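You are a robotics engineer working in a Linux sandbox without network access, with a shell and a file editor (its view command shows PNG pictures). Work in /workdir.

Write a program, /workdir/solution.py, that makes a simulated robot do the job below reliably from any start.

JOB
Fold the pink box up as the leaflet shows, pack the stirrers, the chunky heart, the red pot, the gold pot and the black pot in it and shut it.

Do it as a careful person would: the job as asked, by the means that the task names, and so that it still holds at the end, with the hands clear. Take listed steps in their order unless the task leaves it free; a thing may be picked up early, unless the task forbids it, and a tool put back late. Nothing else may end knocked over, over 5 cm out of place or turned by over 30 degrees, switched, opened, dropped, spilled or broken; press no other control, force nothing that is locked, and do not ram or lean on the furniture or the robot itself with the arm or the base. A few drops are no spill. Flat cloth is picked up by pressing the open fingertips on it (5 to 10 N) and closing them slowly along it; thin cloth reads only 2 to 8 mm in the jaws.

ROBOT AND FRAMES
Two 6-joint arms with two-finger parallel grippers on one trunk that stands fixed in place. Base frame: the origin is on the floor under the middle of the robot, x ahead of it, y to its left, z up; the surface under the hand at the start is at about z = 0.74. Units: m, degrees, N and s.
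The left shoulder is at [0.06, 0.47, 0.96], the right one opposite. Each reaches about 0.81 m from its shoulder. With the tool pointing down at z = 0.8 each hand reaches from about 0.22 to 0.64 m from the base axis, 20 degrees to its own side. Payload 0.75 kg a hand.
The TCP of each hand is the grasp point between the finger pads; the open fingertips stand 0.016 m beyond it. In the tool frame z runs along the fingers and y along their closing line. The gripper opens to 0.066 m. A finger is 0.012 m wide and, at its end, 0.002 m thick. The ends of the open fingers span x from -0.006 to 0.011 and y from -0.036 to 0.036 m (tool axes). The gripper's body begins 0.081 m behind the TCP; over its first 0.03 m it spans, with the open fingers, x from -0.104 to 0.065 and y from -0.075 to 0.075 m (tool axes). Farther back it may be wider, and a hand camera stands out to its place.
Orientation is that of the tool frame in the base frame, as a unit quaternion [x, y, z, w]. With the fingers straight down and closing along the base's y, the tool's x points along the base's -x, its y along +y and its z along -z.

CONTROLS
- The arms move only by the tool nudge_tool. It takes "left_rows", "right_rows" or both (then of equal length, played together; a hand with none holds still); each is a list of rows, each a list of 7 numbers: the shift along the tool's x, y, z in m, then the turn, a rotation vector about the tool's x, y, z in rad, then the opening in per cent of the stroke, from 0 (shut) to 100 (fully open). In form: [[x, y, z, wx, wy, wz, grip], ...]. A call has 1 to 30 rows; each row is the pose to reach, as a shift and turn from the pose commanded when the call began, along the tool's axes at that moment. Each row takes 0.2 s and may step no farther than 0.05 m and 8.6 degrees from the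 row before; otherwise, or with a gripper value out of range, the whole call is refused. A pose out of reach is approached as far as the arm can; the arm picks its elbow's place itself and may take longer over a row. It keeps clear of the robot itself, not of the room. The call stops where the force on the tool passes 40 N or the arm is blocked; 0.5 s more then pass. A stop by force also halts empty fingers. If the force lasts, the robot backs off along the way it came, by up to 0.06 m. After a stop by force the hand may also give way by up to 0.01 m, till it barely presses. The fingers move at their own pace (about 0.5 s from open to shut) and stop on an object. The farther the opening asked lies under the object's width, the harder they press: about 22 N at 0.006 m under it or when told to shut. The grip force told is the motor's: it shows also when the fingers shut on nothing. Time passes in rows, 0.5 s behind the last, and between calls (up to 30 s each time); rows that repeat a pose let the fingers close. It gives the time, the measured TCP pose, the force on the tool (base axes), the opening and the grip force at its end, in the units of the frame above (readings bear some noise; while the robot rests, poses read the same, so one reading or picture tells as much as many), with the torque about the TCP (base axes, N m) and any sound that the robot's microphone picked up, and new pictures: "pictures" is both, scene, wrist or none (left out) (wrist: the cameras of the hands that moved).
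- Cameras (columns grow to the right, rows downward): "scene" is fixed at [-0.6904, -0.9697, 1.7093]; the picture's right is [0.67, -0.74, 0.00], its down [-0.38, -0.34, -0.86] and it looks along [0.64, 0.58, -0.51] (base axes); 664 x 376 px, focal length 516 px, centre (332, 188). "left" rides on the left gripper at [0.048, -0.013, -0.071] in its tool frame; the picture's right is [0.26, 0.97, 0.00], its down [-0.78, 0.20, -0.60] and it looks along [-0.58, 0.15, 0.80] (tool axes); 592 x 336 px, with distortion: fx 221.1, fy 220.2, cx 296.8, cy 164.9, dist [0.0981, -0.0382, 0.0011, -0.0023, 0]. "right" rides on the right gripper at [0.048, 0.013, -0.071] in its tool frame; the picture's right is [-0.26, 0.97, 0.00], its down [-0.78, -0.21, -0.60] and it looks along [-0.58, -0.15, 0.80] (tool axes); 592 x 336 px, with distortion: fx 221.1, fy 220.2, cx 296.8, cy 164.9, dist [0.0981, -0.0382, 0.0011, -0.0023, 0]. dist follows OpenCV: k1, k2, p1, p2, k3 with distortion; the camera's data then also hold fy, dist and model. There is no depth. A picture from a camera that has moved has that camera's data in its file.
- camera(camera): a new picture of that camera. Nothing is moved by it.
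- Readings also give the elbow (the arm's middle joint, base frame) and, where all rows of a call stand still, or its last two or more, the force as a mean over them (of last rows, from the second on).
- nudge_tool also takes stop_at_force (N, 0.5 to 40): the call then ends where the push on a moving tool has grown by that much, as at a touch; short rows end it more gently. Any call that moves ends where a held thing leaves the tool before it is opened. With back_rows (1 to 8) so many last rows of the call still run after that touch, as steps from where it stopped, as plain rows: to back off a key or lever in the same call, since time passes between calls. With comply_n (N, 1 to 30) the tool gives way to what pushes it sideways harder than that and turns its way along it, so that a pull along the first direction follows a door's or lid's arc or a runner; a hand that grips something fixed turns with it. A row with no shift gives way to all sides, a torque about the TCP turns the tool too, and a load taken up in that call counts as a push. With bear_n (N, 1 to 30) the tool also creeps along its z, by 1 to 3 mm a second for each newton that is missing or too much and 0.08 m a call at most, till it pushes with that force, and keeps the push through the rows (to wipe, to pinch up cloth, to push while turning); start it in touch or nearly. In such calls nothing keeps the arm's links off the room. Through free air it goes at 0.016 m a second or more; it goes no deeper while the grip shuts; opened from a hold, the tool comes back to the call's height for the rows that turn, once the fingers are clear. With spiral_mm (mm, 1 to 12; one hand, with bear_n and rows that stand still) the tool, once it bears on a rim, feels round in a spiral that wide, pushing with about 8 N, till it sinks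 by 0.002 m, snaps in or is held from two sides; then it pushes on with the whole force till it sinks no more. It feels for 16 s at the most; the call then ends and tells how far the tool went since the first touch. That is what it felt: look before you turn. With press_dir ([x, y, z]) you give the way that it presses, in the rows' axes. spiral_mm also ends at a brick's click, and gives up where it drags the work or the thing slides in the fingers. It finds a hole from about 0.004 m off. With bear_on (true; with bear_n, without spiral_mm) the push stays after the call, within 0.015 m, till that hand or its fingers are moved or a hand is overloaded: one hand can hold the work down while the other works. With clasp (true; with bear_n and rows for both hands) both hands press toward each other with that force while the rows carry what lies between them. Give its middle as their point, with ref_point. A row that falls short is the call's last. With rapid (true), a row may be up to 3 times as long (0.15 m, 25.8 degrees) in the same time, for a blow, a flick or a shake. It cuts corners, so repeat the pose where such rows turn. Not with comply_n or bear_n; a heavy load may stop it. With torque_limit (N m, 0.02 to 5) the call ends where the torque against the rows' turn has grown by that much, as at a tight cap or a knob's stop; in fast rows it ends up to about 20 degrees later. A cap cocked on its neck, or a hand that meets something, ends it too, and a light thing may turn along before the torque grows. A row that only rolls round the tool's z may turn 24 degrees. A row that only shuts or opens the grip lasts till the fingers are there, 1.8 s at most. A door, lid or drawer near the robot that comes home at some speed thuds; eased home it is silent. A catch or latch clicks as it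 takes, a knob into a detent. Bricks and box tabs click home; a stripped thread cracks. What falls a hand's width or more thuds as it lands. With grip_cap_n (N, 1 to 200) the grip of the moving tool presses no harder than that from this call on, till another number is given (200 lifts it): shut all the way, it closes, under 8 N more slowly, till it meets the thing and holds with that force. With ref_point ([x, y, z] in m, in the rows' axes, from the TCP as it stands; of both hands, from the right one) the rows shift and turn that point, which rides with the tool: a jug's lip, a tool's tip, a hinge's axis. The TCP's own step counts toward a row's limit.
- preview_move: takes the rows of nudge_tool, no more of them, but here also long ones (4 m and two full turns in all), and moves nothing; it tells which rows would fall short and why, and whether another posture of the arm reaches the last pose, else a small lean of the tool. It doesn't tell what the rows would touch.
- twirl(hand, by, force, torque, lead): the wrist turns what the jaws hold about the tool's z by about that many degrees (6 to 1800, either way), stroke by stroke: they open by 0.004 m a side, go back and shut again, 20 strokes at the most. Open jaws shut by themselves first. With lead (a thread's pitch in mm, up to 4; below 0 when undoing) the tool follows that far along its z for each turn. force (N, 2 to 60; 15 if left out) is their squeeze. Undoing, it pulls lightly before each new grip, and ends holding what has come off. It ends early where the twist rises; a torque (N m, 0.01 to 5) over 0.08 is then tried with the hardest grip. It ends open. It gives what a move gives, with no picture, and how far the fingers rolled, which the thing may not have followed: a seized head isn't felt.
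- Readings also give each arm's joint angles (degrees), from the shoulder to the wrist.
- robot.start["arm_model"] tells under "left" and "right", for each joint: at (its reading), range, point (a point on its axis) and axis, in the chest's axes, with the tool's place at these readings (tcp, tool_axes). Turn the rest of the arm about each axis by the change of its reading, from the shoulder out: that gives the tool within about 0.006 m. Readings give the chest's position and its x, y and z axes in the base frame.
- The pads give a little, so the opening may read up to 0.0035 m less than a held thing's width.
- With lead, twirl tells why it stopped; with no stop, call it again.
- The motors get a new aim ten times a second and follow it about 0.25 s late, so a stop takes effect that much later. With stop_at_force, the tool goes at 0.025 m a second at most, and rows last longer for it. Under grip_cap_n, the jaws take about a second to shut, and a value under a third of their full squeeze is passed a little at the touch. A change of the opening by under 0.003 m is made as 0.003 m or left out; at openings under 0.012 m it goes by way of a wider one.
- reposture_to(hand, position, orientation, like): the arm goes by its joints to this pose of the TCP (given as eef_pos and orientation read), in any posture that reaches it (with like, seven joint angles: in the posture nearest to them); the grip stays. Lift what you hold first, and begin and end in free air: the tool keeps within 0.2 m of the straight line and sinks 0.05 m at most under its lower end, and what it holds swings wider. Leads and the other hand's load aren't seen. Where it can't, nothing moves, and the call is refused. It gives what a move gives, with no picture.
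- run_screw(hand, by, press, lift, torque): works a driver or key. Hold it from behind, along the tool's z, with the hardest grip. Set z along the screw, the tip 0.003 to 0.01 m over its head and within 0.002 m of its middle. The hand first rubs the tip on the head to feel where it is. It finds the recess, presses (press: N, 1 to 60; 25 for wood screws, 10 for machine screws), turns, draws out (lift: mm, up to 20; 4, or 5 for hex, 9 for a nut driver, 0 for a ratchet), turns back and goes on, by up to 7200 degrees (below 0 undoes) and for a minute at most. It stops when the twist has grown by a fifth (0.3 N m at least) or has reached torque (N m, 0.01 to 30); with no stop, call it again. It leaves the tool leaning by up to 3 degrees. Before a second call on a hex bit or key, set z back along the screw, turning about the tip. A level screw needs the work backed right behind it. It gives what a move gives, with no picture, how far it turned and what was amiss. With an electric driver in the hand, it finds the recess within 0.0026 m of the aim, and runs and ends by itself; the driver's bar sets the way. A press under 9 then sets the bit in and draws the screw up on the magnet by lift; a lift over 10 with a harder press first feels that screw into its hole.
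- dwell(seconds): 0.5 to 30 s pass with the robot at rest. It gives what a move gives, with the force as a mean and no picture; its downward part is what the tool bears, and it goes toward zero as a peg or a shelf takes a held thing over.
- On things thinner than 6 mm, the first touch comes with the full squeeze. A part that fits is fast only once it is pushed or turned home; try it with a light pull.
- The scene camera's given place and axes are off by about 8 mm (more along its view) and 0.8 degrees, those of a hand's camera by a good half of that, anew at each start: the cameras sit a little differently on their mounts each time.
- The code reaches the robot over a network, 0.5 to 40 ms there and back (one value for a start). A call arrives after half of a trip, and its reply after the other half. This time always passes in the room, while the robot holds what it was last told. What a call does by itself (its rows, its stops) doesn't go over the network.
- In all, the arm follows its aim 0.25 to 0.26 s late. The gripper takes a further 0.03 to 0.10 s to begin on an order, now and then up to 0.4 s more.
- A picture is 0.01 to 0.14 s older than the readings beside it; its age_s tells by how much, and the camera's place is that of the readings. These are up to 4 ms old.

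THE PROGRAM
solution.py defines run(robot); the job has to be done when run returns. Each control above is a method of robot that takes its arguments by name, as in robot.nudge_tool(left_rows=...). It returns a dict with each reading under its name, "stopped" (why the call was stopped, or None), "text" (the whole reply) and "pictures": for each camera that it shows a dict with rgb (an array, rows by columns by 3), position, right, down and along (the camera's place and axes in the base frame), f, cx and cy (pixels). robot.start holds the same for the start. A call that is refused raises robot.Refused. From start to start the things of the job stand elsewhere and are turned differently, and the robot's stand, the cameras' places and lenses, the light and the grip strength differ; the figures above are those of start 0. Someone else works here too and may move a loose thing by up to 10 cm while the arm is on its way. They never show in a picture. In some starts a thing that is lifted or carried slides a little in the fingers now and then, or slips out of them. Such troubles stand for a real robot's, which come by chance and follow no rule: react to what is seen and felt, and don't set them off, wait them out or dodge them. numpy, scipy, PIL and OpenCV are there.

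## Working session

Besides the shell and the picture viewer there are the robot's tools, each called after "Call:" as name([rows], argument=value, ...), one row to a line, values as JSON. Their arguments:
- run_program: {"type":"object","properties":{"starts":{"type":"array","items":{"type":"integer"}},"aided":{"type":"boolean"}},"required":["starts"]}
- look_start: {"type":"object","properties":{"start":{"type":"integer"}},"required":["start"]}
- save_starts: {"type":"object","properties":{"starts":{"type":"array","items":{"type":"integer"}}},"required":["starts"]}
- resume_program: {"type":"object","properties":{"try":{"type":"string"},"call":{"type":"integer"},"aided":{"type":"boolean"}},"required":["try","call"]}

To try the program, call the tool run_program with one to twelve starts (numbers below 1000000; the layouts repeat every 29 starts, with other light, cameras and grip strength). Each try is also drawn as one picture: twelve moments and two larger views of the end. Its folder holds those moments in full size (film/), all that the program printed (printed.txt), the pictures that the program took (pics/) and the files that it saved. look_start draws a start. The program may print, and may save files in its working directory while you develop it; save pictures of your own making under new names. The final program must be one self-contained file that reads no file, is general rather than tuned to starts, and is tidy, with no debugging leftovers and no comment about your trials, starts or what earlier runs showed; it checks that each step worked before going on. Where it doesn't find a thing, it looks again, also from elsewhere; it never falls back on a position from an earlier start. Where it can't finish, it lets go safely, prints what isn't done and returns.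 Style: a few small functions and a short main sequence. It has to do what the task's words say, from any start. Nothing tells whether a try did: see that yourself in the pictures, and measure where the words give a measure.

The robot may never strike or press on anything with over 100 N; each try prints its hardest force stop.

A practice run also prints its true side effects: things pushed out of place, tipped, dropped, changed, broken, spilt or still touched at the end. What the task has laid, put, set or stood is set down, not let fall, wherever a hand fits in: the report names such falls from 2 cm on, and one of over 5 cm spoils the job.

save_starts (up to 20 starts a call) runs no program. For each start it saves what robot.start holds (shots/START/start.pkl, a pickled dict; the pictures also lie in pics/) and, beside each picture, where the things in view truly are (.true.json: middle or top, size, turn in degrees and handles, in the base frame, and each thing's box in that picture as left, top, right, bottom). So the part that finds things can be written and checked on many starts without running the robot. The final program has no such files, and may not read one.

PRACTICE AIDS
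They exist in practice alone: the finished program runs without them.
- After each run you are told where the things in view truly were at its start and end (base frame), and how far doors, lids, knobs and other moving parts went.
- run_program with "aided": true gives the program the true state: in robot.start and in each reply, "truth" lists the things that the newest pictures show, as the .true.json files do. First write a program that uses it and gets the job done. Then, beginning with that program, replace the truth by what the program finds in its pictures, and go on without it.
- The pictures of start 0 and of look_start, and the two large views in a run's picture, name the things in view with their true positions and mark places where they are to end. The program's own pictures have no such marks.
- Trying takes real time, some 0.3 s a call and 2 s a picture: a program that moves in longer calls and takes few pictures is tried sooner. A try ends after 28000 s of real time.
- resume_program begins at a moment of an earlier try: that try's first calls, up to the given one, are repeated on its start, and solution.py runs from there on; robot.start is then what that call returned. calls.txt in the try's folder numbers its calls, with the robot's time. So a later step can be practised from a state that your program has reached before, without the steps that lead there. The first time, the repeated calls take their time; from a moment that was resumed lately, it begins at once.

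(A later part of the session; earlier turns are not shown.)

```bash
cd /workdir && sed -n 420,850p solution.py
```

```text
SIDE = {1: "right", -1: "left"}
END = {1: "back", -1: "front"}


def mirrored(half):
    return half + [(-x, y) for x, y in half[::-1]]


def design():
    """Each panel's parent and its outline in the flat blank (mm), whose first and last corner lie on the crease."""
    inner = [(93.6, -144.4), (91.6, -193.8), (70, -193.8), (66, -196.7), (38, -196.7), (34, -193.8)]
    wing = [(92.4, 141.7), (111.2, 153), (124.4, 170.3), (135.2, 191.5), (135.2, 278), (92.4, 294.8)]
    wall = [(96.5, -83.2), (147.7, -83.2), (147.7, 83.2), (96.5, 83.2)]
    ear = [(100, 83.2), (100, 142.7), (135.7, 142.7), (145.8, 122.8), (145.8, 83.2)]
    panels = {"base": (None, mirrored([(96.5, -86.5), (96.5, 86.5)])),
              "front wall": ("base", mirrored([(97.5, -86.5), (97.5, -137.5)])),
              "wall top": ("front wall", mirrored([(95.5, -137.5), (95.5, -144.4)])),
              "inner wall": ("wall top", mirrored(inner)),
              "back wall": ("base", mirrored([(96.3, 86.5), (96.3, 137.7)])),
              "lid": ("back wall", mirrored([(92.4, 137.7), (92.4, 300.5)])),
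              "lid flap": ("lid", mirrored([(87.7, 300.5), (75.6, 344.1)]))}
    for s, side in SIDE.items():
        panels[f"{side} lid wing"] = ("lid", [(s * x, y) for x, y in wing])
        panels[f"{side} side"] = ("base", [(s * x, y) for x, y in wall])
        for t, end in END.items():
            panels[f"{side} {end} ear"] = (f"{side} side", [(s * x, t * y) for x, y in ear])
    return panels


class Panel:
    """A panel of the blank, with its crease and with points along its edges."""

    def __init__(self, parent, outline):
        self.parent, self.outline = parent, np.c_[outline, np.zeros(len(outline))] / 1000
        a, b, middle = self.outline[0], self.outline[-1], self.outline.mean(0)
        self.pivot = (a + b) / 2 + Z * CARD / 2
        self.outward = unit(np.cross(Z, b - a))
        self.outward *= np.sign(self.outward @ (middle - a))
        self.width = ((self.outline - a) @ self.outward).max()
        self.points, self.along = along_lines(zip(self.outline, np.roll(self.outline, -1, 0)), 0.004)
        self.normals = np.cross(self.along, Z)
        self.normals *= np.sign(((self.points - middle) * self.normals).sum(1))[:, None]

    def fold(self, degrees):
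        R = rotmat(np.radians(degrees) * np.cross(self.outward, Z))
        return pose(R, self.pivot - R @ self.pivot)


def cell_of(pts):
    """The row and column of points of the flat blank in its map."""
    return np.clip(pts[:, 1] * 2000 + 420, 0, 1139).astype(int), np.clip(pts[:, 0] * 2000 + 320, 0, 639).astype(int)


def blank_map():
    """The number of the panel in each cell of the flat blank, or -1."""
    labels = np.full((1140, 640), -1, np.int16)
    for i, panel in enumerate(PANELS.values()):
        cv2.fillPoly(labels, [np.column_stack(cell_of(panel.outline)[::-1]).astype(np.int32)], i)
    return labels


PANELS = {name: Panel(*entry) for name, entry in design().items()}
BLANK = blank_map()
EDGE_OWNER = np.concatenate([[i] * len(panel.points) for i, panel in enumerate(PANELS.values())])
EDGE_POINTS = np.vstack([panel.points for panel in PANELS.values()])
EDGE_ALONG = np.vstack([panel.along for panel in PANELS.values()])
EDGE_NORMALS = np.vstack([panel.normals for panel in PANELS.values()])
EDGE_IS_CUT = BLANK[cell_of(EDGE_POINTS + 0.0015 * EDGE_NORMALS)] < 0


def frames(angles):
    """Where each panel lies in the box's frame for the given angles of the creases."""
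    found = {None: np.eye(4)}
    for name, panel in PANELS.items():
        found[name] = found[panel.parent] @ panel.fold(angles[name]) if angles.get(name) else found[panel.parent]
    return np.array(list(found.values())[1:])


def turned(Ts, vectors):
    return np.einsum("nij,nj->ni", Ts[:, :3, :3], vectors)


def placed(Ts, pts):
    return turned(Ts, pts) + Ts[:, :3, 3]


def surface(angles, spacing):
    """Points spread over the panels, in the box's frame."""
    xs, ys = np.meshgrid(np.arange(-0.144, 0.15, spacing), np.arange(-0.19, 0.345, spacing))
    pts = np.c_[xs.ravel(), ys.ravel(), np.full(xs.size, CARD / 2)]
    owner = BLANK[cell_of(pts)]
    return placed(frames(angles)[owner[owner >= 0]], pts[owner >= 0])


def first_hit(Ts, eye, targets):
    """How far along the rays from the eye, as a share of the way to each target, the box is met."""
    nearest = np.full(len(targets), np.inf)
    for i, T in enumerate(Ts):
        start, rays = (eye - T[:3, 3]) @ T[:3, :3], (targets - eye) @ T[:3, :3]
        share = (np.clip(start[2], 0, CARD) - start[2]) / (rays[:, 2] + 1e-12)
        hit = (share > 0) & (BLANK[cell_of(start + share[:, None] * rays)] == i)
        nearest[hit] = np.minimum(nearest[hit], share[hit])
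    return nearest


def visible_edges(Ts, eye, pixel):
    """The edge points at which the eye sees pink beside a cut face or the background; `pixel` is a pixel's angle.

    Gives their panels, their places in the blank, and the ways along them and from the pink side across them."""
    owner, upper = np.tile(EDGE_OWNER, 2), np.repeat([1.0, -1.0], len(EDGE_OWNER))[:, None]
    in_blank = np.tile(EDGE_POINTS, (2, 1)) + (upper > 0) * CARD * Z
    pts, face = placed(Ts[owner], in_blank), Ts[owner, :3, 2] * upper
    along, normal = (turned(Ts[owner], np.tile(vectors, (2, 1))) for vectors in (EDGE_ALONG, EDGE_NORMALS))
    sight = pts - eye
    reach, across = np.linalg.norm(sight, axis=1), np.cross(sight, along)
    across /= np.linalg.norm(across, axis=1, keepdims=True) + 1e-12
    broad = CARD * np.abs((across * face).sum(1)) > pixel * reach
    on_cut = np.tile(EDGE_IS_CUT, 2) & ((sight * normal).sum(1) < 0) & broad
    across *= np.sign((across * np.where(on_cut[:, None], -face, normal)).sum(1))[:, None]
    pink, close, beyond = (first_hit(Ts, eye, pts + across * (k * pixel * reach)[:, None]) for k in (-3, 0.6, 4))
    outline = ((sight * face).sum(1) < 0) & np.isinf(close) & np.isinf(beyond)
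    seen = np.isfinite(pink) & (outline | on_cut & (close > 1 - 0.004 / reach))
    return owner[seen], in_blank[seen], along[seen], across[seen]


# --------------------------------------------------------------------------------------- finding the box in pictures

FINGER = np.array([(-1, 0, 16), (9, 0, 16), (9, 2, 16), (-1, 2, 16), (18, 20, -24),
                   (-25, 0, -50), (26, 0, -50), (28, 36, -50), (-25, 36, -50)]) / 1000
CAMERA_SPREAD = np.array([0.008, 0.008, 0.008, 0.002, 0.002, 0.002])


def project(pic, pts):
    """The pixels of points given in the camera's frame."""
    z = np.maximum(pts[..., 2], 1e-4)
    x, y = pts[..., 0] / z, pts[..., 1] / z
    if "dist" in pic:
        k1, k2, p1, p2, k3 = pic["dist"]
        r2 = np.minimum(x * x + y * y, 2.6)
        k = 1 + r2 * (k1 + r2 * (k2 + r2 * k3))
        x, y = x * k + 2 * p1 * x * y + p2 * (r2 + 2 * x * x), y * k + p1 * (r2 + 2 * y * y) + 2 * p2 * x * y
    return np.stack([pic["f"] * x + pic["cx"], pic.get("fy", pic["f"]) * y + pic["cy"]], -1)


def sample(image, xy):
    rows = np.clip(xy, -9, 9999).astype(np.float32).reshape(-1, xy.shape[-2], 2)
    return cv2.remap(image, rows, None, cv2.INTER_LINEAR, borderMode=cv2.BORDER_REPLICATE).reshape(xy.shape[:-1])


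class View:
    """A picture with its pinkness, its brightness and the part of it that no finger hides."""

    def __init__(self, pic, arm=None):
        self.pic, self.arm, self.told = pic, arm, camera_pose(pic)
        r, g, b = np.moveaxis(pic["rgb"].astype(np.float32), 2, 0)
        self.pink, self.value = np.minimum(r - g, 1.5 * (r + b - 2 * g)), np.maximum(r, np.maximum(g, b))
        free = np.ones(r.shape, np.uint8)
        if arm is not None:
            self.q = arm.q
            for side in (1, -1):
                corners = (FINGER + Y * arm.gap / 2) * [1, side, 1]
                edges = np.vstack([np.linspace(a, b, 6) for a in corners for b in corners])
                hull = cv2.convexHull(self.pixels(arm.mount @ twist(arm.error[9:]), edges).astype(np.int32))
                cv2.fillConvexPoly(free, hull, 0)
        self.free = cv2.erode(free, np.ones((7, 7), np.uint8), borderValue=0).astype(np.float32)

    def camera(self, error=None):
        """The camera's true pose, by the arm's calibration or by another one."""
        if self.arm is None:
            return self.told
        error = self.arm.error if error is None else error
        return self.arm.correction(self.q, error) @ self.told @ twist(error[9:])

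    def pixels(self, T, pts):
        return project(self.pic, apply(inv(T), pts))

    def shows(self, T, pts):
        local = apply(inv(T), pts)
        ahead = (local[..., 2] > 0.03) & (np.hypot(local[..., 0], local[..., 1]) < 1.5 * local[..., 2])
        return ahead & (sample(self.free, project(self.pic, local)) > 0.5)


def cross_lines(view, T, pts, along, across, reach):
    """Lines of pixels across projected edges, their directions and the offsets of their samples."""
    uv = view.pixels(T, pts)
    tangent = view.pixels(T, pts + along * 1e-3) - uv
    normal = tangent[:, ::-1] * [-1, 1] / (np.linalg.norm(tangent, axis=1, keepdims=True) + 1e-9)
    normal *= np.sign(((view.pixels(T, pts + across * 1e-3) - uv) * normal).sum(1))[:, None]
    steps = np.arange(-reach - 4, reach + 4.01, 0.5)
    return uv[:, None] + steps[:, None] * normal[:, None], normal, steps


def peaks(strength, weight, xy):
    """The peak on each line that weighs most, to a fraction of a pixel, and whether there is one."""
    score = weight * ((strength >= np.roll(strength, 1, 1)) & (strength > np.roll(strength, -1, 1)))
    i, k = score.argmax(1).clip(1, strength.shape[1] - 2), np.arange(len(xy))
    a, b, c = strength[k, i - 1], strength[k, i], strength[k, i + 1]
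    shift = np.clip(0.5 * (a - c) / np.minimum(a - 2 * b + c, -1e-6), -1, 1)
    return xy[k, i] + shift[:, None] * (xy[k, i + 1] - xy[k, i]), score[k, i] > 0


class Match:
    """The box's edges as they are found within `reach` pixels of where a camera at T in its frame expects them."""

    def __init__(self, view, T, angles, reach):
        Ts = frames(angles)
        owner, in_blank, along, across = visible_edges(Ts, T[:3, 3], 1 / view.pic["f"])
        pts = placed(Ts[owner], in_blank)
        distinct = np.unique(np.c_[view.pixels(T, pts) // 3, in_blank[:, 2]], axis=0, return_index=True)[1]
        used = np.intersect1d(distinct, np.flatnonzero(view.shows(T, pts)))
        used = used if len(used) else [0]
        xy, self.normal, steps = cross_lines(view, T, pts[used], along[used], across[used], reach)
        pink, value = sample(view.pink, xy), sample(view.value, xy)
        fall, within = -ndimage.gaussian_filter1d(pink, 1.6, axis=1, order=1), np.roll(pink, 4, 1)
        allowed = (within > 0.15 * (np.roll(value, 4, 1) + 20)) & (fall > 0.045 * within)
        allowed &= (sample(view.free, xy) > 0.5) & (np.abs(steps) <= reach)
        weight = allowed * np.minimum(fall / np.maximum(within, 1), 0.12) / (1 + (steps / reach)**2)
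        self.found, exists = peaks(fall, weight, xy)
        self.view, self.owner, self.pts = view, owner[used], in_blank[used]
        self.expected = np.sum((value.max(1) >= 70) | (pink.max(1) >= 12))
        self.keep(exists)

    def keep(self, chosen):
        self.owner, self.pts = self.owner[chosen], self.pts[chosen]
        self.found, self.normal = self.found[chosen], self.normal[chosen]

    def misfit(self, T, angles):
        return ((self.view.pixels(T, placed(frames(angles)[self.owner], self.pts)) - self.found) * self.normal).sum(1)


class Fit:
    """The box's place and creases that suit a picture best, sought from a guess in which some creases are loose.

    `frame` is the place as the arm that looked has to take it, with the errors of its calibration, and `share` the
    part of the expected edges that was found."""

    def __init__(self, view, place, angles, loose=(), reaches=(14, 8, 4, 2.5), slack=1.0):
        names = [name for name in PANELS if name in loose or angles.get(name)]
        spread = np.r_[0.01, 0.01, 0.06, CAMERA_SPREAD * slack, [15 if name in loose else 2 for name in names]]
        camera, x = view.camera(), np.zeros(len(spread))

        def state(x):
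            creases = {name: angles.get(name, 0) + change for name, change in zip(names, x[9:])}
            return inv(slid(place, x)) @ camera @ twist(x[3:9]), {**angles, **creases}

        def residuals(x):
            T, creases = state(x)
            return np.r_[self.match.misfit(T, creases), np.repeat([min(creases[name] + 1, 0) for name in names], 8)]

        for reach in reaches:
            self.match = Match(view, *state(x), reach)
            x = solve(residuals, spread, reach / 5, x, 2)
        T, self.angles = state(x)
        self.match.keep(np.abs(self.match.misfit(T, self.angles)) < 1.0)
        self.place, self.frame = slid(place, x), camera @ inv(T)
        found, expected = len(self.match.owner), self.match.expected
        self.share, self.score = found / (expected + 20), 2 * found - expected - 2 * np.sum((x / spread)**2)


def search(view, near, angles, span):
    """How well, and where within `span` of a guess, the box covers the most pink and the least of other colours."""
    is_pink = view.pink > 0.15 * (view.value + 20)
    evidence = view.free * (is_pink - 2.0 * (~is_pink & (view.value > 70))).astype(np.float32)
    evidence = cv2.GaussianBlur(evidence, (0, 0), 2)
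    pts, camera = surface(angles, 0.017).astype(np.float32), inv(view.camera())
    for step, turn, count in ((0.016, 0.1, int(span / 0.016)), (0.004, 0.02, 5)):
        shifts, options = step * np.mgrid[-count:count + 1, -count:count + 1, 0:1].reshape(3, -1).T, []
        for yaw in turn * np.arange(-8, 9):
            T = slid(near, [0, 0, yaw])
            local = (apply(camera @ T, pts) + (shifts @ camera[:3, :3].T)[:, None]).astype(np.float32)
            ahead = local[..., 2] > 0.6 * np.hypot(local[..., 0], local[..., 1])
            scores = (sample(evidence, project(view.pic, local)) * ahead).mean(1)
            options.append((scores.max(), shifted(T, shifts[scores.argmax()])))
        score, near = best(options)
    return score, near


def best(options):
    """The option with the highest score, which is its first entry."""
    return max(options, key=lambda option: option[0])


# --------------------------------------------------------------------------------- calibrating the arms on the blank

FINGER_LINES = np.array([[(-0.8, 32.9, 16), (8.9, 32.9, 15.9)], [(-14.6, 36.5, -24), (-0.8, 32.9, 16)],
                         [(8.9, 35.1, 16), (17.2, 51.5, -24)]]) / 1000
FINGER_POINTS, FINGER_ALONG = along_lines([*FINGER_LINES, *(FINGER_LINES * [1, -1, 1])], 0.0018)
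ARM_SPREAD = np.r_[np.radians([1, 1, 1, 3, 3, 3, 1, 0.7, 0.5, 0.4, 0.4, 0.4]), [0.004] * 3]
# the hand, a spot on the blank, the hand's yaw, pitch and roll, and the camera's distance
SIGHTS = [("right", (0, 0), 0, -8, 0, 0.32), ("right", (0, 0.2), -25, -12, 0, 0.25),
          ("right", (0.02, 0.14), 90, 10, 0, 0.25), ("right", (0.02, -0.02), 120, 15, 15, 0.22),
          ("right", (0, -0.08), 70, 0, -15, 0.2), ("left", (0, -0.1), -75, 0, 0, 0.3),
          ("left", (0, -0.1), -20, 0, -15, 0.25), ("left", (0, -0.13), -80, 0, 0, 0.18),
          ("left", (0, 0), -80, 30, 0, 0.27), ("left", (0.02, -0.12), -135, 5, 15, 0.24),
          ("right", (0.06, 0.1), 40, 25, 0, 0.2)]


class Fingers:
    """The edges of the dark, open fingers in a hand's picture, which tell how its camera sits."""

    def __init__(self, view):
        self.view, self.offset = view, np.zeros(6)
        outward = FINGER_POINTS - np.array([0.004, 0.039, -0.014]) * np.where(FINGER_POINTS[:, 1:2] > 0, 1, [1, -1, 1])
        for reach in (26, 16, 8, 4, 3):
            T = view.arm.mount @ twist(self.offset)
            xy, normal, steps = cross_lines(view, T, FINGER_POINTS, FINGER_ALONG, outward, reach)
            value = sample(view.value, xy)
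            rise = ndimage.gaussian_filter1d(value, 2, axis=1, order=1)
            found, exists = peaks(rise, rise * (rise > 4) * (np.roll(value, 7, 1) < 75) * (np.abs(steps) <= reach), xy)
            self.pts, self.found, self.normal = FINGER_POINTS[exists], found[exists], normal[exists]
            self.offset = solve(self.misfit, ARM_SPREAD[9:], reach / 10, self.offset)
        self.count = np.sum(np.abs(self.misfit(self.offset)) < 0.5)

    def misfit(self, offset):
        return ((self.view.pixels(self.view.arm.mount @ twist(offset), self.pts) - self.found) * self.normal).sum(1)


def adjust(rig, place, matches, fingers):
    """Fits both arms' errors and the blank's place to all matches; gives the place and the worst picture's misfit."""
    def misfits(x):
        errors = {rig.left: x[:15], rig.right: x[15:30]}
        return ([match.misfit(inv(slid(place, x[30:])) @ match.view.camera(errors[match.view.arm]), {}) for match in matches]
                + [2 * seen.misfit(errors[arm][9:]) for arm, seen in fingers.items()])

    x = np.r_[rig.left.error, rig.right.error, np.zeros(3)]
    for scale in (5, 0.7):
        x = solve(lambda x: np.concatenate(misfits(x)), np.r_[ARM_SPREAD, ARM_SPREAD, 0.1, 0.1, 0.3], scale, x)
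    for arm, error in zip(rig.arms, (x[:15], x[15:30])):
        arm.error, arm.aim = error, fk(arm.hand, true_joints(arm.aim_q, error))
    return slid(place, x[30:]), max(np.median(np.abs(misfit)) for misfit in misfits(x)[:len(matches)])


def viewpoint(arm, target, yaw, pitch, roll, distance):
    """The pose from which a hand's camera sees a point just before its fingertips."""
    R = down(yaw, pitch, roll)
    return arm.within_reach(pose(R, target - R @ (unit([-0.36, 0, 0.93]) * distance + arm.mount[:3, 3])))


def sight_blank(rig, place, fingers):
    """Looks at the blank from many sides; gives its place if all pictures agree."""
    matches, worst = [], np.inf
    for hand, spot, *how in SIGHTS:
        arm, other = rig.arms if hand == "left" else rig.arms[::-1]
        T = viewpoint(arm, apply(place, [*spot, 0]), *how)
        if not arm.reaches(T):
            continue
        rig.park(other)
        rig.swing(arm, T, gap=STROKE)
        view = rig.look(arm)
        fingers[arm] = max(fingers[arm], Fingers(view), key=lambda seen: seen.count)
        fit = Fit(view, place, {}, slack=3)
        if fit.share < 0.6:
            fit = Fit(view, search(view, place, {}, 0.1)[1], {}, reaches=(24, 14, 8, 4, 2.5), slack=5)
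        if fit.share > 0.6:
            matches.append(fit.match)
            place, worst = adjust(rig, place, matches, fingers)
    enough = all(sum(match.view.arm is arm for match in matches) >= 3 for arm in rig.arms)
    return place if enough and worst < 2 else None


def calibrate(rig):
    """Finds the blank in the room in front of the robot and, with it, the errors of both arms; gives its place."""
    pictures = rig.robot.start["pictures"]
    fingers = {arm: Fingers(View(pictures[arm.hand], arm)) for arm in rig.arms}
    for arm in rig.arms:
        arm.error[9:] = fingers[arm].offset
    views = [View(pictures["scene"]), View(pictures["right"], rig.right)]
    for _ in range(3):
        _, guess = best([search(view, flat(0.38, -0.08, np.pi), {}, 0.24) for view in views])
        place = sight_blank(rig, guess, fingers)
        if place is not None:
            return place
        for arm in rig.arms:
            arm.error[:9] = 0
            rig.park(arm)
        views = [View(rig.call("camera", camera="scene")["pictures"]["scene"]), rig.look(rig.right)]
    raise Trouble("the blank is not found")


# ------------------------------------------------------------------------------------------ keeping track of the box

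class Box:
    """What is known of the box: its place on the table and the angles of its creases."""

    def __init__(self, rig, place):
        self.rig, self.place, self.angles = rig, place, {}

    def fits(self, view, place, guesses):
        return [Fit(view, place, {**self.angles, **guess}, guess) for guess in guesses or [{}]]

    def look(self, arm, hand, *guesses):
        """Finds the box from a pose of the hand in its frame, with guesses for the creases that may have moved.

        Gives the box's frame for this arm. Where the box is not where it was, it is sought, also from higher up."""
        for height in (0, 0, 0.1, 0, 0.18, 0):
            self.rig.swing(arm, arm.within_reach(raised(self.place @ hand, height)), gap=STROKE)
            view = self.rig.look(arm)
            fit = max(self.fits(view, self.place, guesses), key=lambda fit: fit.score)
            if fit.share < 0.65:
                _, elsewhere = search(view, self.place, self.angles, 0.16)
                fit = max(fit, *self.fits(view, elsewhere, guesses), key=lambda fit: fit.score)
            if fit.share > 0.58:
                moved = apart(fit.place, self.place)[0]
                self.place, self.angles = fit.place, fit.angles
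                if moved < 0.025 and not height:
                    return fit.frame
        raise Trouble("the box is not found")


def either(name, angles):
    return [{name: angle} for angle in angles]


def above(x, y, height, closing=X, lean=0):
    """A pose in the box's frame from which a hand looks at it."""
    return hand_at(np.eye(4), [x, y, height], slant(Y, lean), closing)


CREASE_VIEWS = {"right side": above(0.04, 0.15, 0.12), "left side": above(-0.04, 0.15, 0.12),
                "right lid wing": above(0.05, 0.29, 0.12), "left lid wing": above(-0.03, 0.29, 0.12),
                "lid flap": above(0.08, 0.28, 0.12), "wall top": above(0.09, -0.08, 0.14, -Y)}
TRAY_VIEW = above(0.05, 0.1, 0.15)
FRONT_VIEW = above(0.08, -0.14, 0.15, -Y, 25)
LID_VIEW = above(0.05, 0.27, 0.24, X, -5)
FLAP_VIEW = above(0.11, -0.15, 0.1, -Y, 45)


# ---------------------------------------------------------------------------------------------------- creasing flaps

# spots on each crease at which the right hand may stand astride it
STANCES = {"right side": [(0.0965, 0), (0.0965, 0.04), (0.0965, 0.07)], "left side": [(-0.0965, 0.04), (-0.0965, 0.07)],
```

View /workdir/runs/078_start108/film.png

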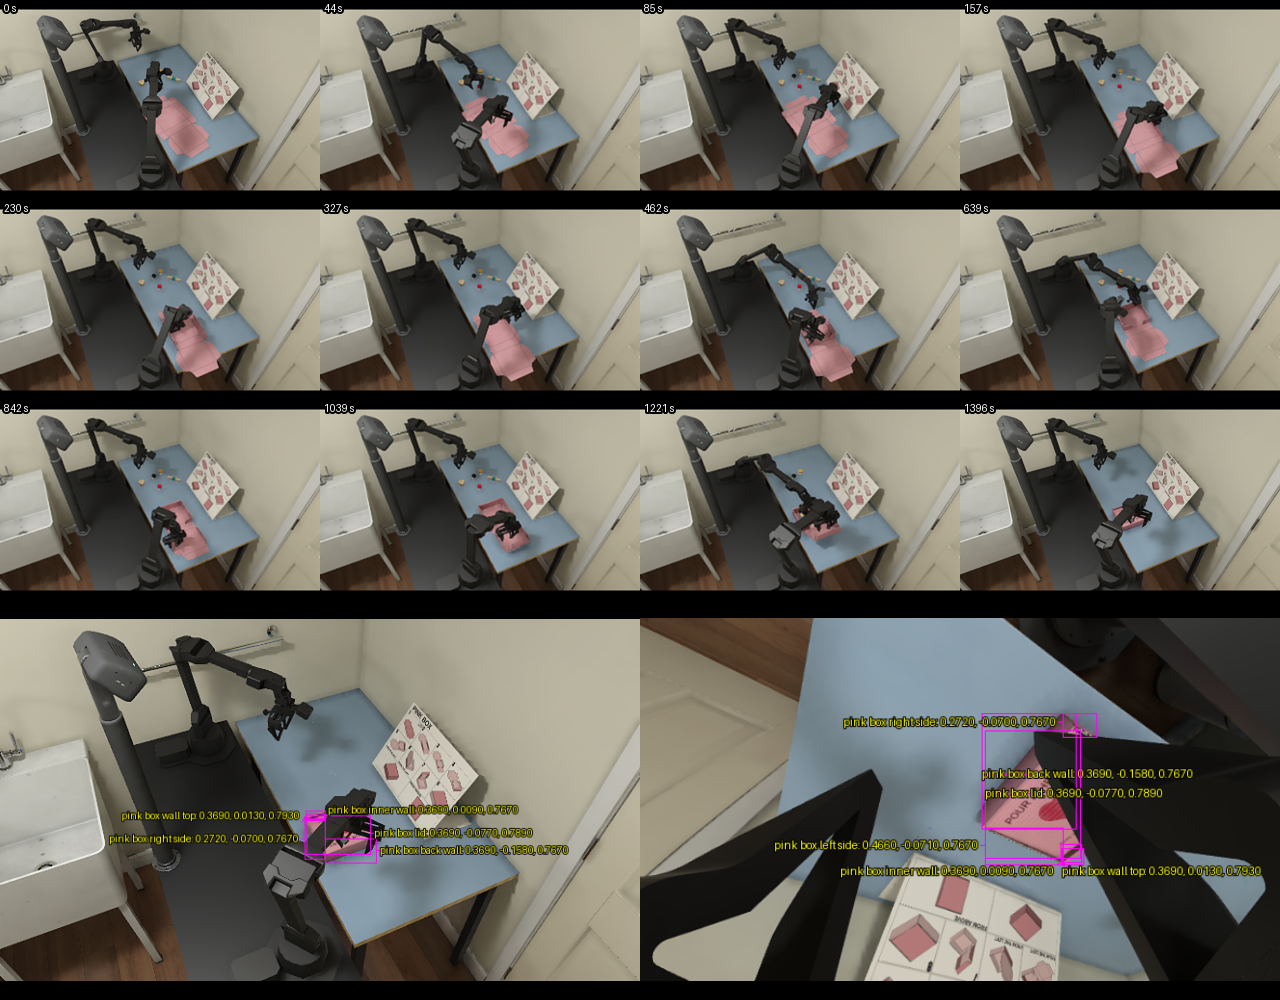

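```bash
cd /workdir && cat runs/078_start108/printed.txt runs/078_start109/printed.txt; sed -n 850,1230p solution.py
```

```text
STANCES = {"right side": [(0.0965, 0), (0.0965, 0.04), (0.0965, 0.07)], "left side": [(-0.0965, 0.04), (-0.0965, 0.07)],
           "right lid wing": [(0.0924, 0.22)], "left lid wing": [(-0.0924, 0.24)],
           "lid flap": [(0, 0.3005)], "wall top": [(0, -0.1444)]}


class Straddle:
    """The right hand astride a flap: one finger stands on the panel beside the crease, the other beyond the flap's edge."""

    def __init__(self, rig, frame, name):
        outward = PANELS[name].outward
        self.rig, self.arm, self.side = rig, rig.right, np.sign(outward @ (Y - X))
        self.width = 0.0494 if name == "wall top" else PANELS[name].width
        self.floor, self.inside, self.press = CARD, 0.009, 0
        stances = [frame @ pose(rz(np.arctan2(-outward[1], -outward[0])), [*spot, 0]) for spot in STANCES[name]]
        self.ease, self.frame = best([(self.room(T) - 0.06 * i, T) for i, T in enumerate(stances)])

    def at(self, lean, gap, height=0.0, further=0.0):
        """The hand with its standing finger `inside` the crease, or a little further."""
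        tip = [self.inside + further, 0, self.floor + height + 0.002 * np.sin(np.radians(max(lean, 0)))]
        return hand_at(self.frame, tip, slant(X, -lean), self.side * X, self.side * gap / 2)

    def room(self, stance):
        """How well, up to 1, a stance keeps the arm from being stretched and the hand from the robot's stand."""
        self.frame = stance
        poses = self.at(0, STROKE, 0.075), self.at(-2.5, STROKE), self.at(44, 0.045)
        elbow = min(self.arm.motors(T)[2] if self.arm.reaches(T) else -9 for T in poses)
        return min(1, (elbow - 0.35) / 0.35, (poses[0][0, 3] - 0.255) / 0.02)

    def most_lean(self):
        return next((lean for lean in range(44, 12, -4) if self.arm.reaches(self.at(lean, 0.02, further=0.004))), 12)

    def push(self):
        """The push of the standing finger, eased where the reading nears the robot's limit."""
        self.press *= 0.8 if np.linalg.norm(self.arm.force) > 31 else 1
        return -self.press * Z

    def seat(self, rest, press, inside):
        """Stands one finger on the panel and closes the other on the flap's edge; gives how far that stands out."""
        rig, arm, lean = self.rig, self.arm, -2.5 if rest < 4 else -1.0
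        span = self.width * np.cos(np.radians(rest))
        self.press, self.inside = press, min(inside, max(STROKE - span - 0.008, (STROKE - span) * 0.55))
        wide = min(STROKE, span + self.inside + 0.01)
        rig.swing(arm, self.at(lean, wide, 0.075), gap=wide)
        rig.go(arm, self.at(lean, wide, 0.012))
        rig.go(arm, self.at(lean, wide), speed=0.006, push=-5 * Z)
        self.floor = arm.tip(self.frame, self.side * wide / 2)[2]
        rig.go(arm, *[self.at(lean, wide)] * 2, push=-press * Z)
        gaps = np.linspace(wide, span + self.inside - 0.002, 4)[1:]
        rig.go(arm, *[self.at(lean, gap) for gap in gaps], gap=gaps, grip_cap_n=10)
        return span

    def stroke(self, rest, top):
        """Rolls the hand about the standing finger, so that the other one lifts the flap's edge by friction."""
        rig, arm = self.rig, self.arm
        span = self.seat(rest, 25, 0.009)
        rig.go(arm, arm.aim, gap=span - 0.006)
        for lean in np.arange(12, min(top, self.most_lean()) + 1, 8):
            rig.go(arm, self.at(lean, arm.gap, further=0.002), gap=arm.gap - 0.008, speed=0.006, push=self.push(),
                   grip_cap_n=11 - 0.13 * lean)
            if arm.squeeze < 1:
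                break
        if arm.squeeze > 0.5:
            rig.wait(7)
        self.leave(lean, arm.gap + 0.018)

    def opening(self, angle, lean):
        """The gap at which the outer finger holds the flap at an angle, by its face or by its tip."""
        angle, lean = np.radians([angle, lean])
        rise, tilt = CARD / 2 + 0.002 * np.sin(lean), angle - lean
        face = self.width * np.cos(tilt) + CARD / 2 * np.sin(tilt) + self.inside * np.cos(lean) - rise * np.sin(lean)
        if angle <= np.pi / 2:
            return face
        return max(face, (CARD / 2 + self.inside * np.sin(angle) + rise * np.cos(angle)) / np.sin(tilt))

    def turn_over(self, rest, top):
        """Closes on a flap that is well up and rolls it over, then holds it till the crease has set."""
        self.seat(rest, 20, 0.04)
        top = min(top, 70 + 2600 * self.inside)
        upright = min(90, top - 10)
        angles = np.r_[np.linspace(rest, upright, 4)[1:], np.linspace(upright, top, 7)[1:]]
        leans = np.interp(angles, [min(70, rest), 130], [-1, min(40, self.most_lean())])
        gaps = np.array([self.opening(*state) for state in zip(angles, leans)])
        for part in np.split(np.arange(9), [3, 5, 7]):
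            self.rig.insist(self.arm, *[self.at(leans[i], gaps[i]) for i in part], gap=gaps[part] - 0.0015, speed=0.005,
                            push=self.push(), grip_cap_n=14)
        self.rig.wait(9)
        self.leave(leans[-1], self.opening(0.55 * top, 10) + 0.008)

    def leave(self, lean, gap):
        rig, arm, gap = self.rig, self.arm, min(STROKE, gap)
        rig.go(arm, *[self.at(lean, arm.gap)] * 2, gap=arm.gap, push=-8 * Z)
        rig.go(arm, self.at(0.3 * lean, gap, 0.002), gap=[gap], speed=0.008, push=0 * Z)
        rig.go(arm, self.at(0, gap, 0.08))


def crease(rig, box, name, goal, top):
    """Bends a flap, as far as `top` degrees, until it springs back to no less than the goal."""
    rest = box.angles.get(name, 0)
    for slack in np.arange(-5, 6).clip(0):
        frame = box.look(rig.right, CREASE_VIEWS[name], *either(name, np.arange(rest, max(0.7 * top, rest + 1), 15)))
        rest = box.angles[name]
        if rest >= goal - slack:
            return
        if rest > 33:
            Straddle(rig, frame, name).turn_over(rest, top)
        else:
            Straddle(rig, frame, name).stroke(max(rest, 0), min(top, 44))
    raise Trouble(f"the {name} does not stay folded")


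def slide_box(rig, box, x, y):
    """Slides the box, squared up, to a place by one of its raised side walls; gives its frame there."""
    arm, goal = rig.right, flat(x, y, np.pi)
    s = max(SIDE, key=lambda s: (box.angles.get(f"{SIDE[s]} side", 0) > 55, s * (box.place[0, 3] - 0.355)))
    wall, grip = f"{SIDE[s]} side", hand_at(np.eye(4), [s * 0.0965, 0.03, 0.026], -Z, X)
    for _ in range(4):
        frame = box.look(arm, CREASE_VIEWS[wall])
        distance, turn = apart(box.place, goal)
        if distance < 0.008 and turn < 0.06:
            return frame
        astride = frame @ shifted(grip, s * X * max(0.051 * np.cos(np.radians(box.angles[wall])) - 0.018, 0))
        rig.swing(arm, raised(astride, 0.07), gap=0.054)
        rig.go(arm, astride)
        rig.go(arm, frame @ grip, gap=0, grip_cap_n=200)
        way = [blend(frame, goal @ inv(box.place) @ frame, t) @ grip for t in (0.2, 0.4, 0.6, 0.8, 1, 1)]
        rig.go(arm, *way, speed=0.015)
        box.place = laid_flat(arm.aim @ inv(grip))
        rig.go(arm, arm.aim, gap=0.045)
        rig.go(arm, raised(arm.aim, 0.07))
    raise Trouble("the box does not slide to its place")


def pin(rig, arm, frame, spot, toward, lean, force):
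    """Holds the box down with the fingertips."""
    def at(height):
        return hand_at(frame, [*spot, height], slant(toward, lean), -Y)

    rig.swing(arm, at(0.1), gap=0)
    rig.go(arm, at(0.015))
    rig.go(arm, at(CARD), speed=0.006, push=-5 * Z)
    rig.go(arm, *[at(arm.tip(frame)[2])] * 2, push=-force * Z)


def unpin(rig, arm):
    rig.go(arm, raised(arm.aim, 0.003), push=0 * Z)
    rig.go(arm, raised(arm.aim @ pose(p=-0.06 * Z), 0.045))


# ---------------------------------------------------------------------------------------------------------- the tray

def raise_sides(rig, box):
    """Creases the side wall that is easier to get at, and the other one after sliding the box to a good place."""
    first = max(SIDE, key=lambda s: Straddle(rig, box.place, f"{SIDE[s]} side").ease)
    goals, tops, places = {1: 72, -1: 81}, {1: 127, -1: 142}, {1: 0.394, -1: 0.345}
    crease(rig, box, f"{SIDE[first]} side", 62, tops[first])
    for s in (-first, first):
        if box.angles.get(f"{SIDE[s]} side", 0) < goals[s]:
            slide_box(rig, box, places[s], -0.2)
            crease(rig, box, f"{SIDE[s]} side", goals[s], tops[s])
    slide_box(rig, box, 0.36, -0.2)


def swing_ear(rig, frame, s, t, leaning, rest, top=148):
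    """Pinches an ear from above, sets its leaning wall upright and swings it about its crease."""
    def at(angle, side, wall=88.0, height=0.028):
        root = [s * (0.0965 + 0.04 * np.cos(np.radians(wall))), t * 0.0832, 0]
        return hand_at(frame @ pose(rz(s * t * np.radians(angle)), root), [0, t * 0.034, height], -Z, side * X)

    arm = rig.right
    side = min((1, -1), key=lambda side: abs(arm.motors(arm.within_reach(at((rest + top) / 2, side)))[5]))
    rig.swing(arm, at(rest, side, leaning, 0.09), gap=0.034)
    rig.go(arm, at(rest, side, leaning))
    rig.go(arm, at(rest, side), gap=0, grip_cap_n=200)
    rig.go(arm, *[at(angle, side) for angle in np.linspace(rest, top, 13)], speed=0.012)
    rig.wait(8)
    rig.go(arm, *[at(angle, side) for angle in np.linspace(top, 0.6 * top, 5)[1:]])
    rig.go(arm, at(0.6 * top, side, leaning), gap=0.02)
    rig.go(arm, raised(arm.aim, 0.07))


def fold_ear(rig, box, frame, s, t):
    """Folds one ear in till it stays; gives the box's frame as last seen."""
    name = f"{SIDE[s]} {END[t]} ear"
    for _ in range(3):
        swing_ear(rig, frame, s, t, box.angles[f"{SIDE[s]} side"], box.angles.get(name, 0))
        box.angles[name] = 86
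        frame = box.look(rig.right, TRAY_VIEW, *either(name, (0, 30, 60, 86)))
        if box.angles[name] > 76:
            return frame
    raise Trouble(f"the {name} does not stay folded")


def fold_ears(rig, box):
    for s in (-1, 1):
        frame = box.look(rig.right, TRAY_VIEW)
        pin(rig, rig.left, frame, (-s * 0.075, -0.183), Y, 35, 12)
        for t in (-s, s):
            frame = fold_ear(rig, box, frame, s, t)
        unpin(rig, rig.left)
    rig.park(rig.left)


def lift_front(rig, frame):
    """The left hand slips a finger under the inner wall's lifted edge and pushes the front wall upright."""
    def through(*spots, **options):
        rig.go(rig.left, *[hand_at(frame, [0, y, z], slant(Y, 40), -Y, STROKE / 2) for y, z in spots], **options)

    through((-0.215, 0.1), (-0.215, 0.012), gap=STROKE)
    through((-0.208, 0.002), (-0.188, 0.002), speed=0.004)
    through((-0.178, 0.012), (-0.164, 0.025), (-0.14, 0.035), (-0.115, 0.038), (-0.1, 0.04), (-0.0845, 0.04), speed=0.003)
    rig.wait(8)
    through((-0.12, 0.04), (-0.19, 0.06), (-0.2, 0.13))


def raise_front(rig, box):
    for _ in range(3):
        crease(rig, box, "wall top", 9, 36)
        pin(rig, rig.right, box.place, (0, 0.03), -Y, 25, 22)
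        lift_front(rig, box.look(rig.left, FRONT_VIEW))
        unpin(rig, rig.right)
        rig.park(rig.left)
        box.look(rig.right, CREASE_VIEWS["wall top"], *either("front wall", (0, 20, 40, 55)))
        if box.angles["front wall"] > 35:
            return
    raise Trouble("the front wall does not stay up")


def hold_near_wall(rig, frame):
    """The right hand sets the near side wall almost upright, as a stop for the front wall, and presses the box down by it."""
    grip = hand_at(frame @ pose(ry(np.radians(3)), [0.0965, 0, 0]), [0, 0.04, 0.022], slant(-Y, 8), -X)
    rig.swing(rig.right, raised(grip, 0.08), gap=0.054)
    rig.go(rig.right, grip)
    rig.go(rig.right, grip, gap=0, grip_cap_n=200)
    rig.press(rig.right, -15 * Z)


def astride_front(frame, inward, height, lean, gap):
    """The left hand with its leading fingertip inside the front crease and above the table, all in mm."""
    tilt = rx(np.radians(lean))
    return hand_at(frame, [-0.07, inward / 1000 - 0.0865, height / 1000], tilt @ slant(-X, 10), tilt @ -Y, -gap / 2000)


def roll_over(rig, frame, hooked):
    """The left hand's leading finger lays the inner wall over and down while the other one backs the front wall.

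    An inner wall that is `hooked` over already is taken from above. The hand ends pinching both walls; this tells
    whether they lie together."""
    def through(*steps, push=0, speed=0.003):
        for step in steps:
            rig.insist(arm, astride_front(frame, *step), gap=[step[3] / 1000], speed=speed, push=-push * Z)

    arm = rig.left
    if hooked:
        rig.swing(arm, astride_front(frame, -15, 140, 38, 66), gap=STROKE)
        through((-15, 78, 38, 66), (30, 76, 38, 66), (44, 72, 34, 58), speed=0.006)
    else:
        rig.swing(arm, astride_front(frame, -92, 140, 25, 60), gap=0.06)
        through((-92, 76, 25, 60), (-70, 76, 25, 60), (-45, 84, 25, 60), (-14, 94, 25, 60), speed=0.02)
        through((5, 94, 25, 60), (22, 88, 25, 60), (33, 76, 25, 60))
    through((35, 62, 25, 54), (34, 50, 25, 45), push=10)
    for push in (10, 16, 22):
        through((33, 34, 22, 40), (33, 33, 22, 40), push=push)
        if arm.tip(frame, -arm.gap / 2)[2] < 0.038:
            break
    through((31, 22, 14, 35), (26, 15, 8, 29), (15, 13, 0, 18), push=4)
    for lift in (0, 3, 6):
        rig.insist(arm, astride_front(frame, 8, 13, 0, 9), rows=3, gap=0, grip_cap_n=200, push=lift * Z)
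        rig.wait(4)
        if arm.gap < 0.011:
            return True
    return False


def seat_tabs(rig, pinch, top):
    """Under the right hand's press, the left hand's pinch slides the tabs over their slots and lets them drop in."""
    rig.insist(rig.left, pinch, rows=4, gap=0)
    for force in (8, 0, -6):
        rig.insist(rig.right, top, rows=4, push=-force * Z)
        if rig.left.gap < 0.0089:
            break
    rig.insist(rig.right, top, rows=4, push=-31 * Z)
    rig.insist(rig.left, pinch, rows=5, gap=0.014)


def press_tabs(rig, frame):
    """The right hand presses on the double wall's ridge, which it finds by how deep it sinks, till both tabs click."""
    def top(height):
        return hand_at(frame, [0.08, ridge, height], slant(-Y, 20) + slant(-X, 18) + Z, -X - 0.4 * Y)

    left, right = rig.arms
    pinch, ridge = left.aim, -0.0815
    rig.swing(right, top(0.08), gap=0)
    for _ in range(8):
        rig.insist(right, top(0.064), push=0 * Z)
        rig.insist(left, pinch, rows=3, gap=0.013, push=0 * Z)
        for force in (4, 16, 30):
            rig.insist(right, top(0.055), rows=4, push=-force * Z)
        _, y, z = right.tip(frame)
        if z < 0.048:
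            rig.insist(right, raised(right.tool(), 0.068 - z), push=0 * Z)
        else:
            seat_tabs(rig, pinch, top(0.055))
            if rig.clicks >= 2:
                rig.insist(left, pinch, gap=0.02)
                rig.insist(right, top(0.053), rows=4, push=-33 * Z)
                break
        if z < 0.0535:
            ridge += -0.0025 if y > ridge + 0.006 else 0.002
    unpin(rig, right)


def roll_inner_wall(rig, box):
    closed = {"front wall": 90, "wall top": 92, "inner wall": 87, "left side": 90, "right side": 90}
    sprung = [{"front wall": 53, "wall top": top, "inner wall": inner, "left side": 77, "right side": 77}
              for top, inner in ((15, 0), (40, 12), (45, 35), (40, 65))]
    for _ in range(3):
        frame = slide_box(rig, box, 0.386, -0.075)
        hold_near_wall(rig, frame)
        hooked = box.angles["wall top"] + box.angles.get("inner wall", 0) > 45
        pinched = roll_over(rig, box.look(rig.left, FRONT_VIEW, {"right side": 87}), hooked)
        rig.go(rig.right, rig.right.aim, gap=0.04, push=0 * Z)
        rig.go(rig.right, raised(rig.right.aim, 0.1))
        if pinched:
            press_tabs(rig, frame)
        rig.go(rig.left, rig.left.aim, gap=0.05)
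        rig.park(rig.left)
        box.look(rig.right, CREASE_VIEWS["wall top"], closed, *sprung)
        if rig.clicks >= 2 and box.angles["front wall"] > 82:
            box.angles.update(closed)
            return
    raise Trouble("the inner wall's tabs do not click home")


# ----------------------------------------------------------------------------------------- the lid and the back wall

def crease_lid(rig, box):
    """Creases the lid's wings and flap while the table still backs the lid."""
    crease(rig, box, "left lid wing", 87, 152)
    slide_box(rig, box, 0.404, -0.08)
    crease(rig, box, "right lid wing", 87, 152)
    crease(rig, box, "lid flap", 50, 103)
    slide_box(rig, box, 0.372, -0.07)


def on_lid(back, lid, along, out=0.0, flap=None):
    """The point (Y, z) on the lid or its flap, `out` beyond its middle plane, for the given angles of the creases."""
    lengths = np.array([0.0512, along] if flap is None else [0.0512, 0.1628, along])
    a = np.radians(np.cumsum([back, lid, flap][:len(lengths)]))
    return 0.0865 + lengths @ np.cos(a) + out * np.sin(a[-1]), CARD / 2 + lengths @ np.sin(a) - out * np.cos(a[-1])


def lift_lid(rig, box):
    """The right hand lifts the lid by its near wing till the back wall is upright, while the left one holds the box down."""
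    def at(back, height=0.018):
        x = 0.0924 + height * np.cos(np.radians(box.angles["right lid wing"]))
        return hand_at(frame, [x, *on_lid(back, 0, 0.044, -height)], slant(Y, -5 + 0.58 * back), X)

    arm = rig.right
    frame, rest = box.look(arm, CREASE_VIEWS["right lid wing"]), box.angles.get("back wall", 0)
    rig.swing(arm, at(rest, 0.1), gap=0.036)
    pin(rig, rig.left, frame, (-0.025, -0.015), Y - 0.4 * X, 27, 22)
    rig.go(arm, at(rest))
    rig.go(arm, at(rest), at(rest), gap=0, grip_cap_n=14)
    rig.go(arm, *[at(back) for back in np.linspace(rest, 90, 13)[1:]], speed=0.006)
    rig.wait(8)
    rig.go(arm, *[at(back) for back in np.linspace(90, 55, 5)[1:]], speed=0.01)
    rig.go(arm, arm.aim, gap=0.03)
    rig.go(arm, at(55, 0.04), raised(at(55, 0.04), 0.07))
    rig.park(arm)
    unpin(rig, rig.left)
    rig.park(rig.left)


def raise_back(rig, box):
    for _ in range(3):
        lift_lid(rig, box)
        box.angles["back wall"] = 36
        box.look(rig.right, LID_VIEW, *either("back wall", range(0, 50, 7)))
        if box.angles["back wall"] > 20:
            rig.park(rig.right)
            return
```

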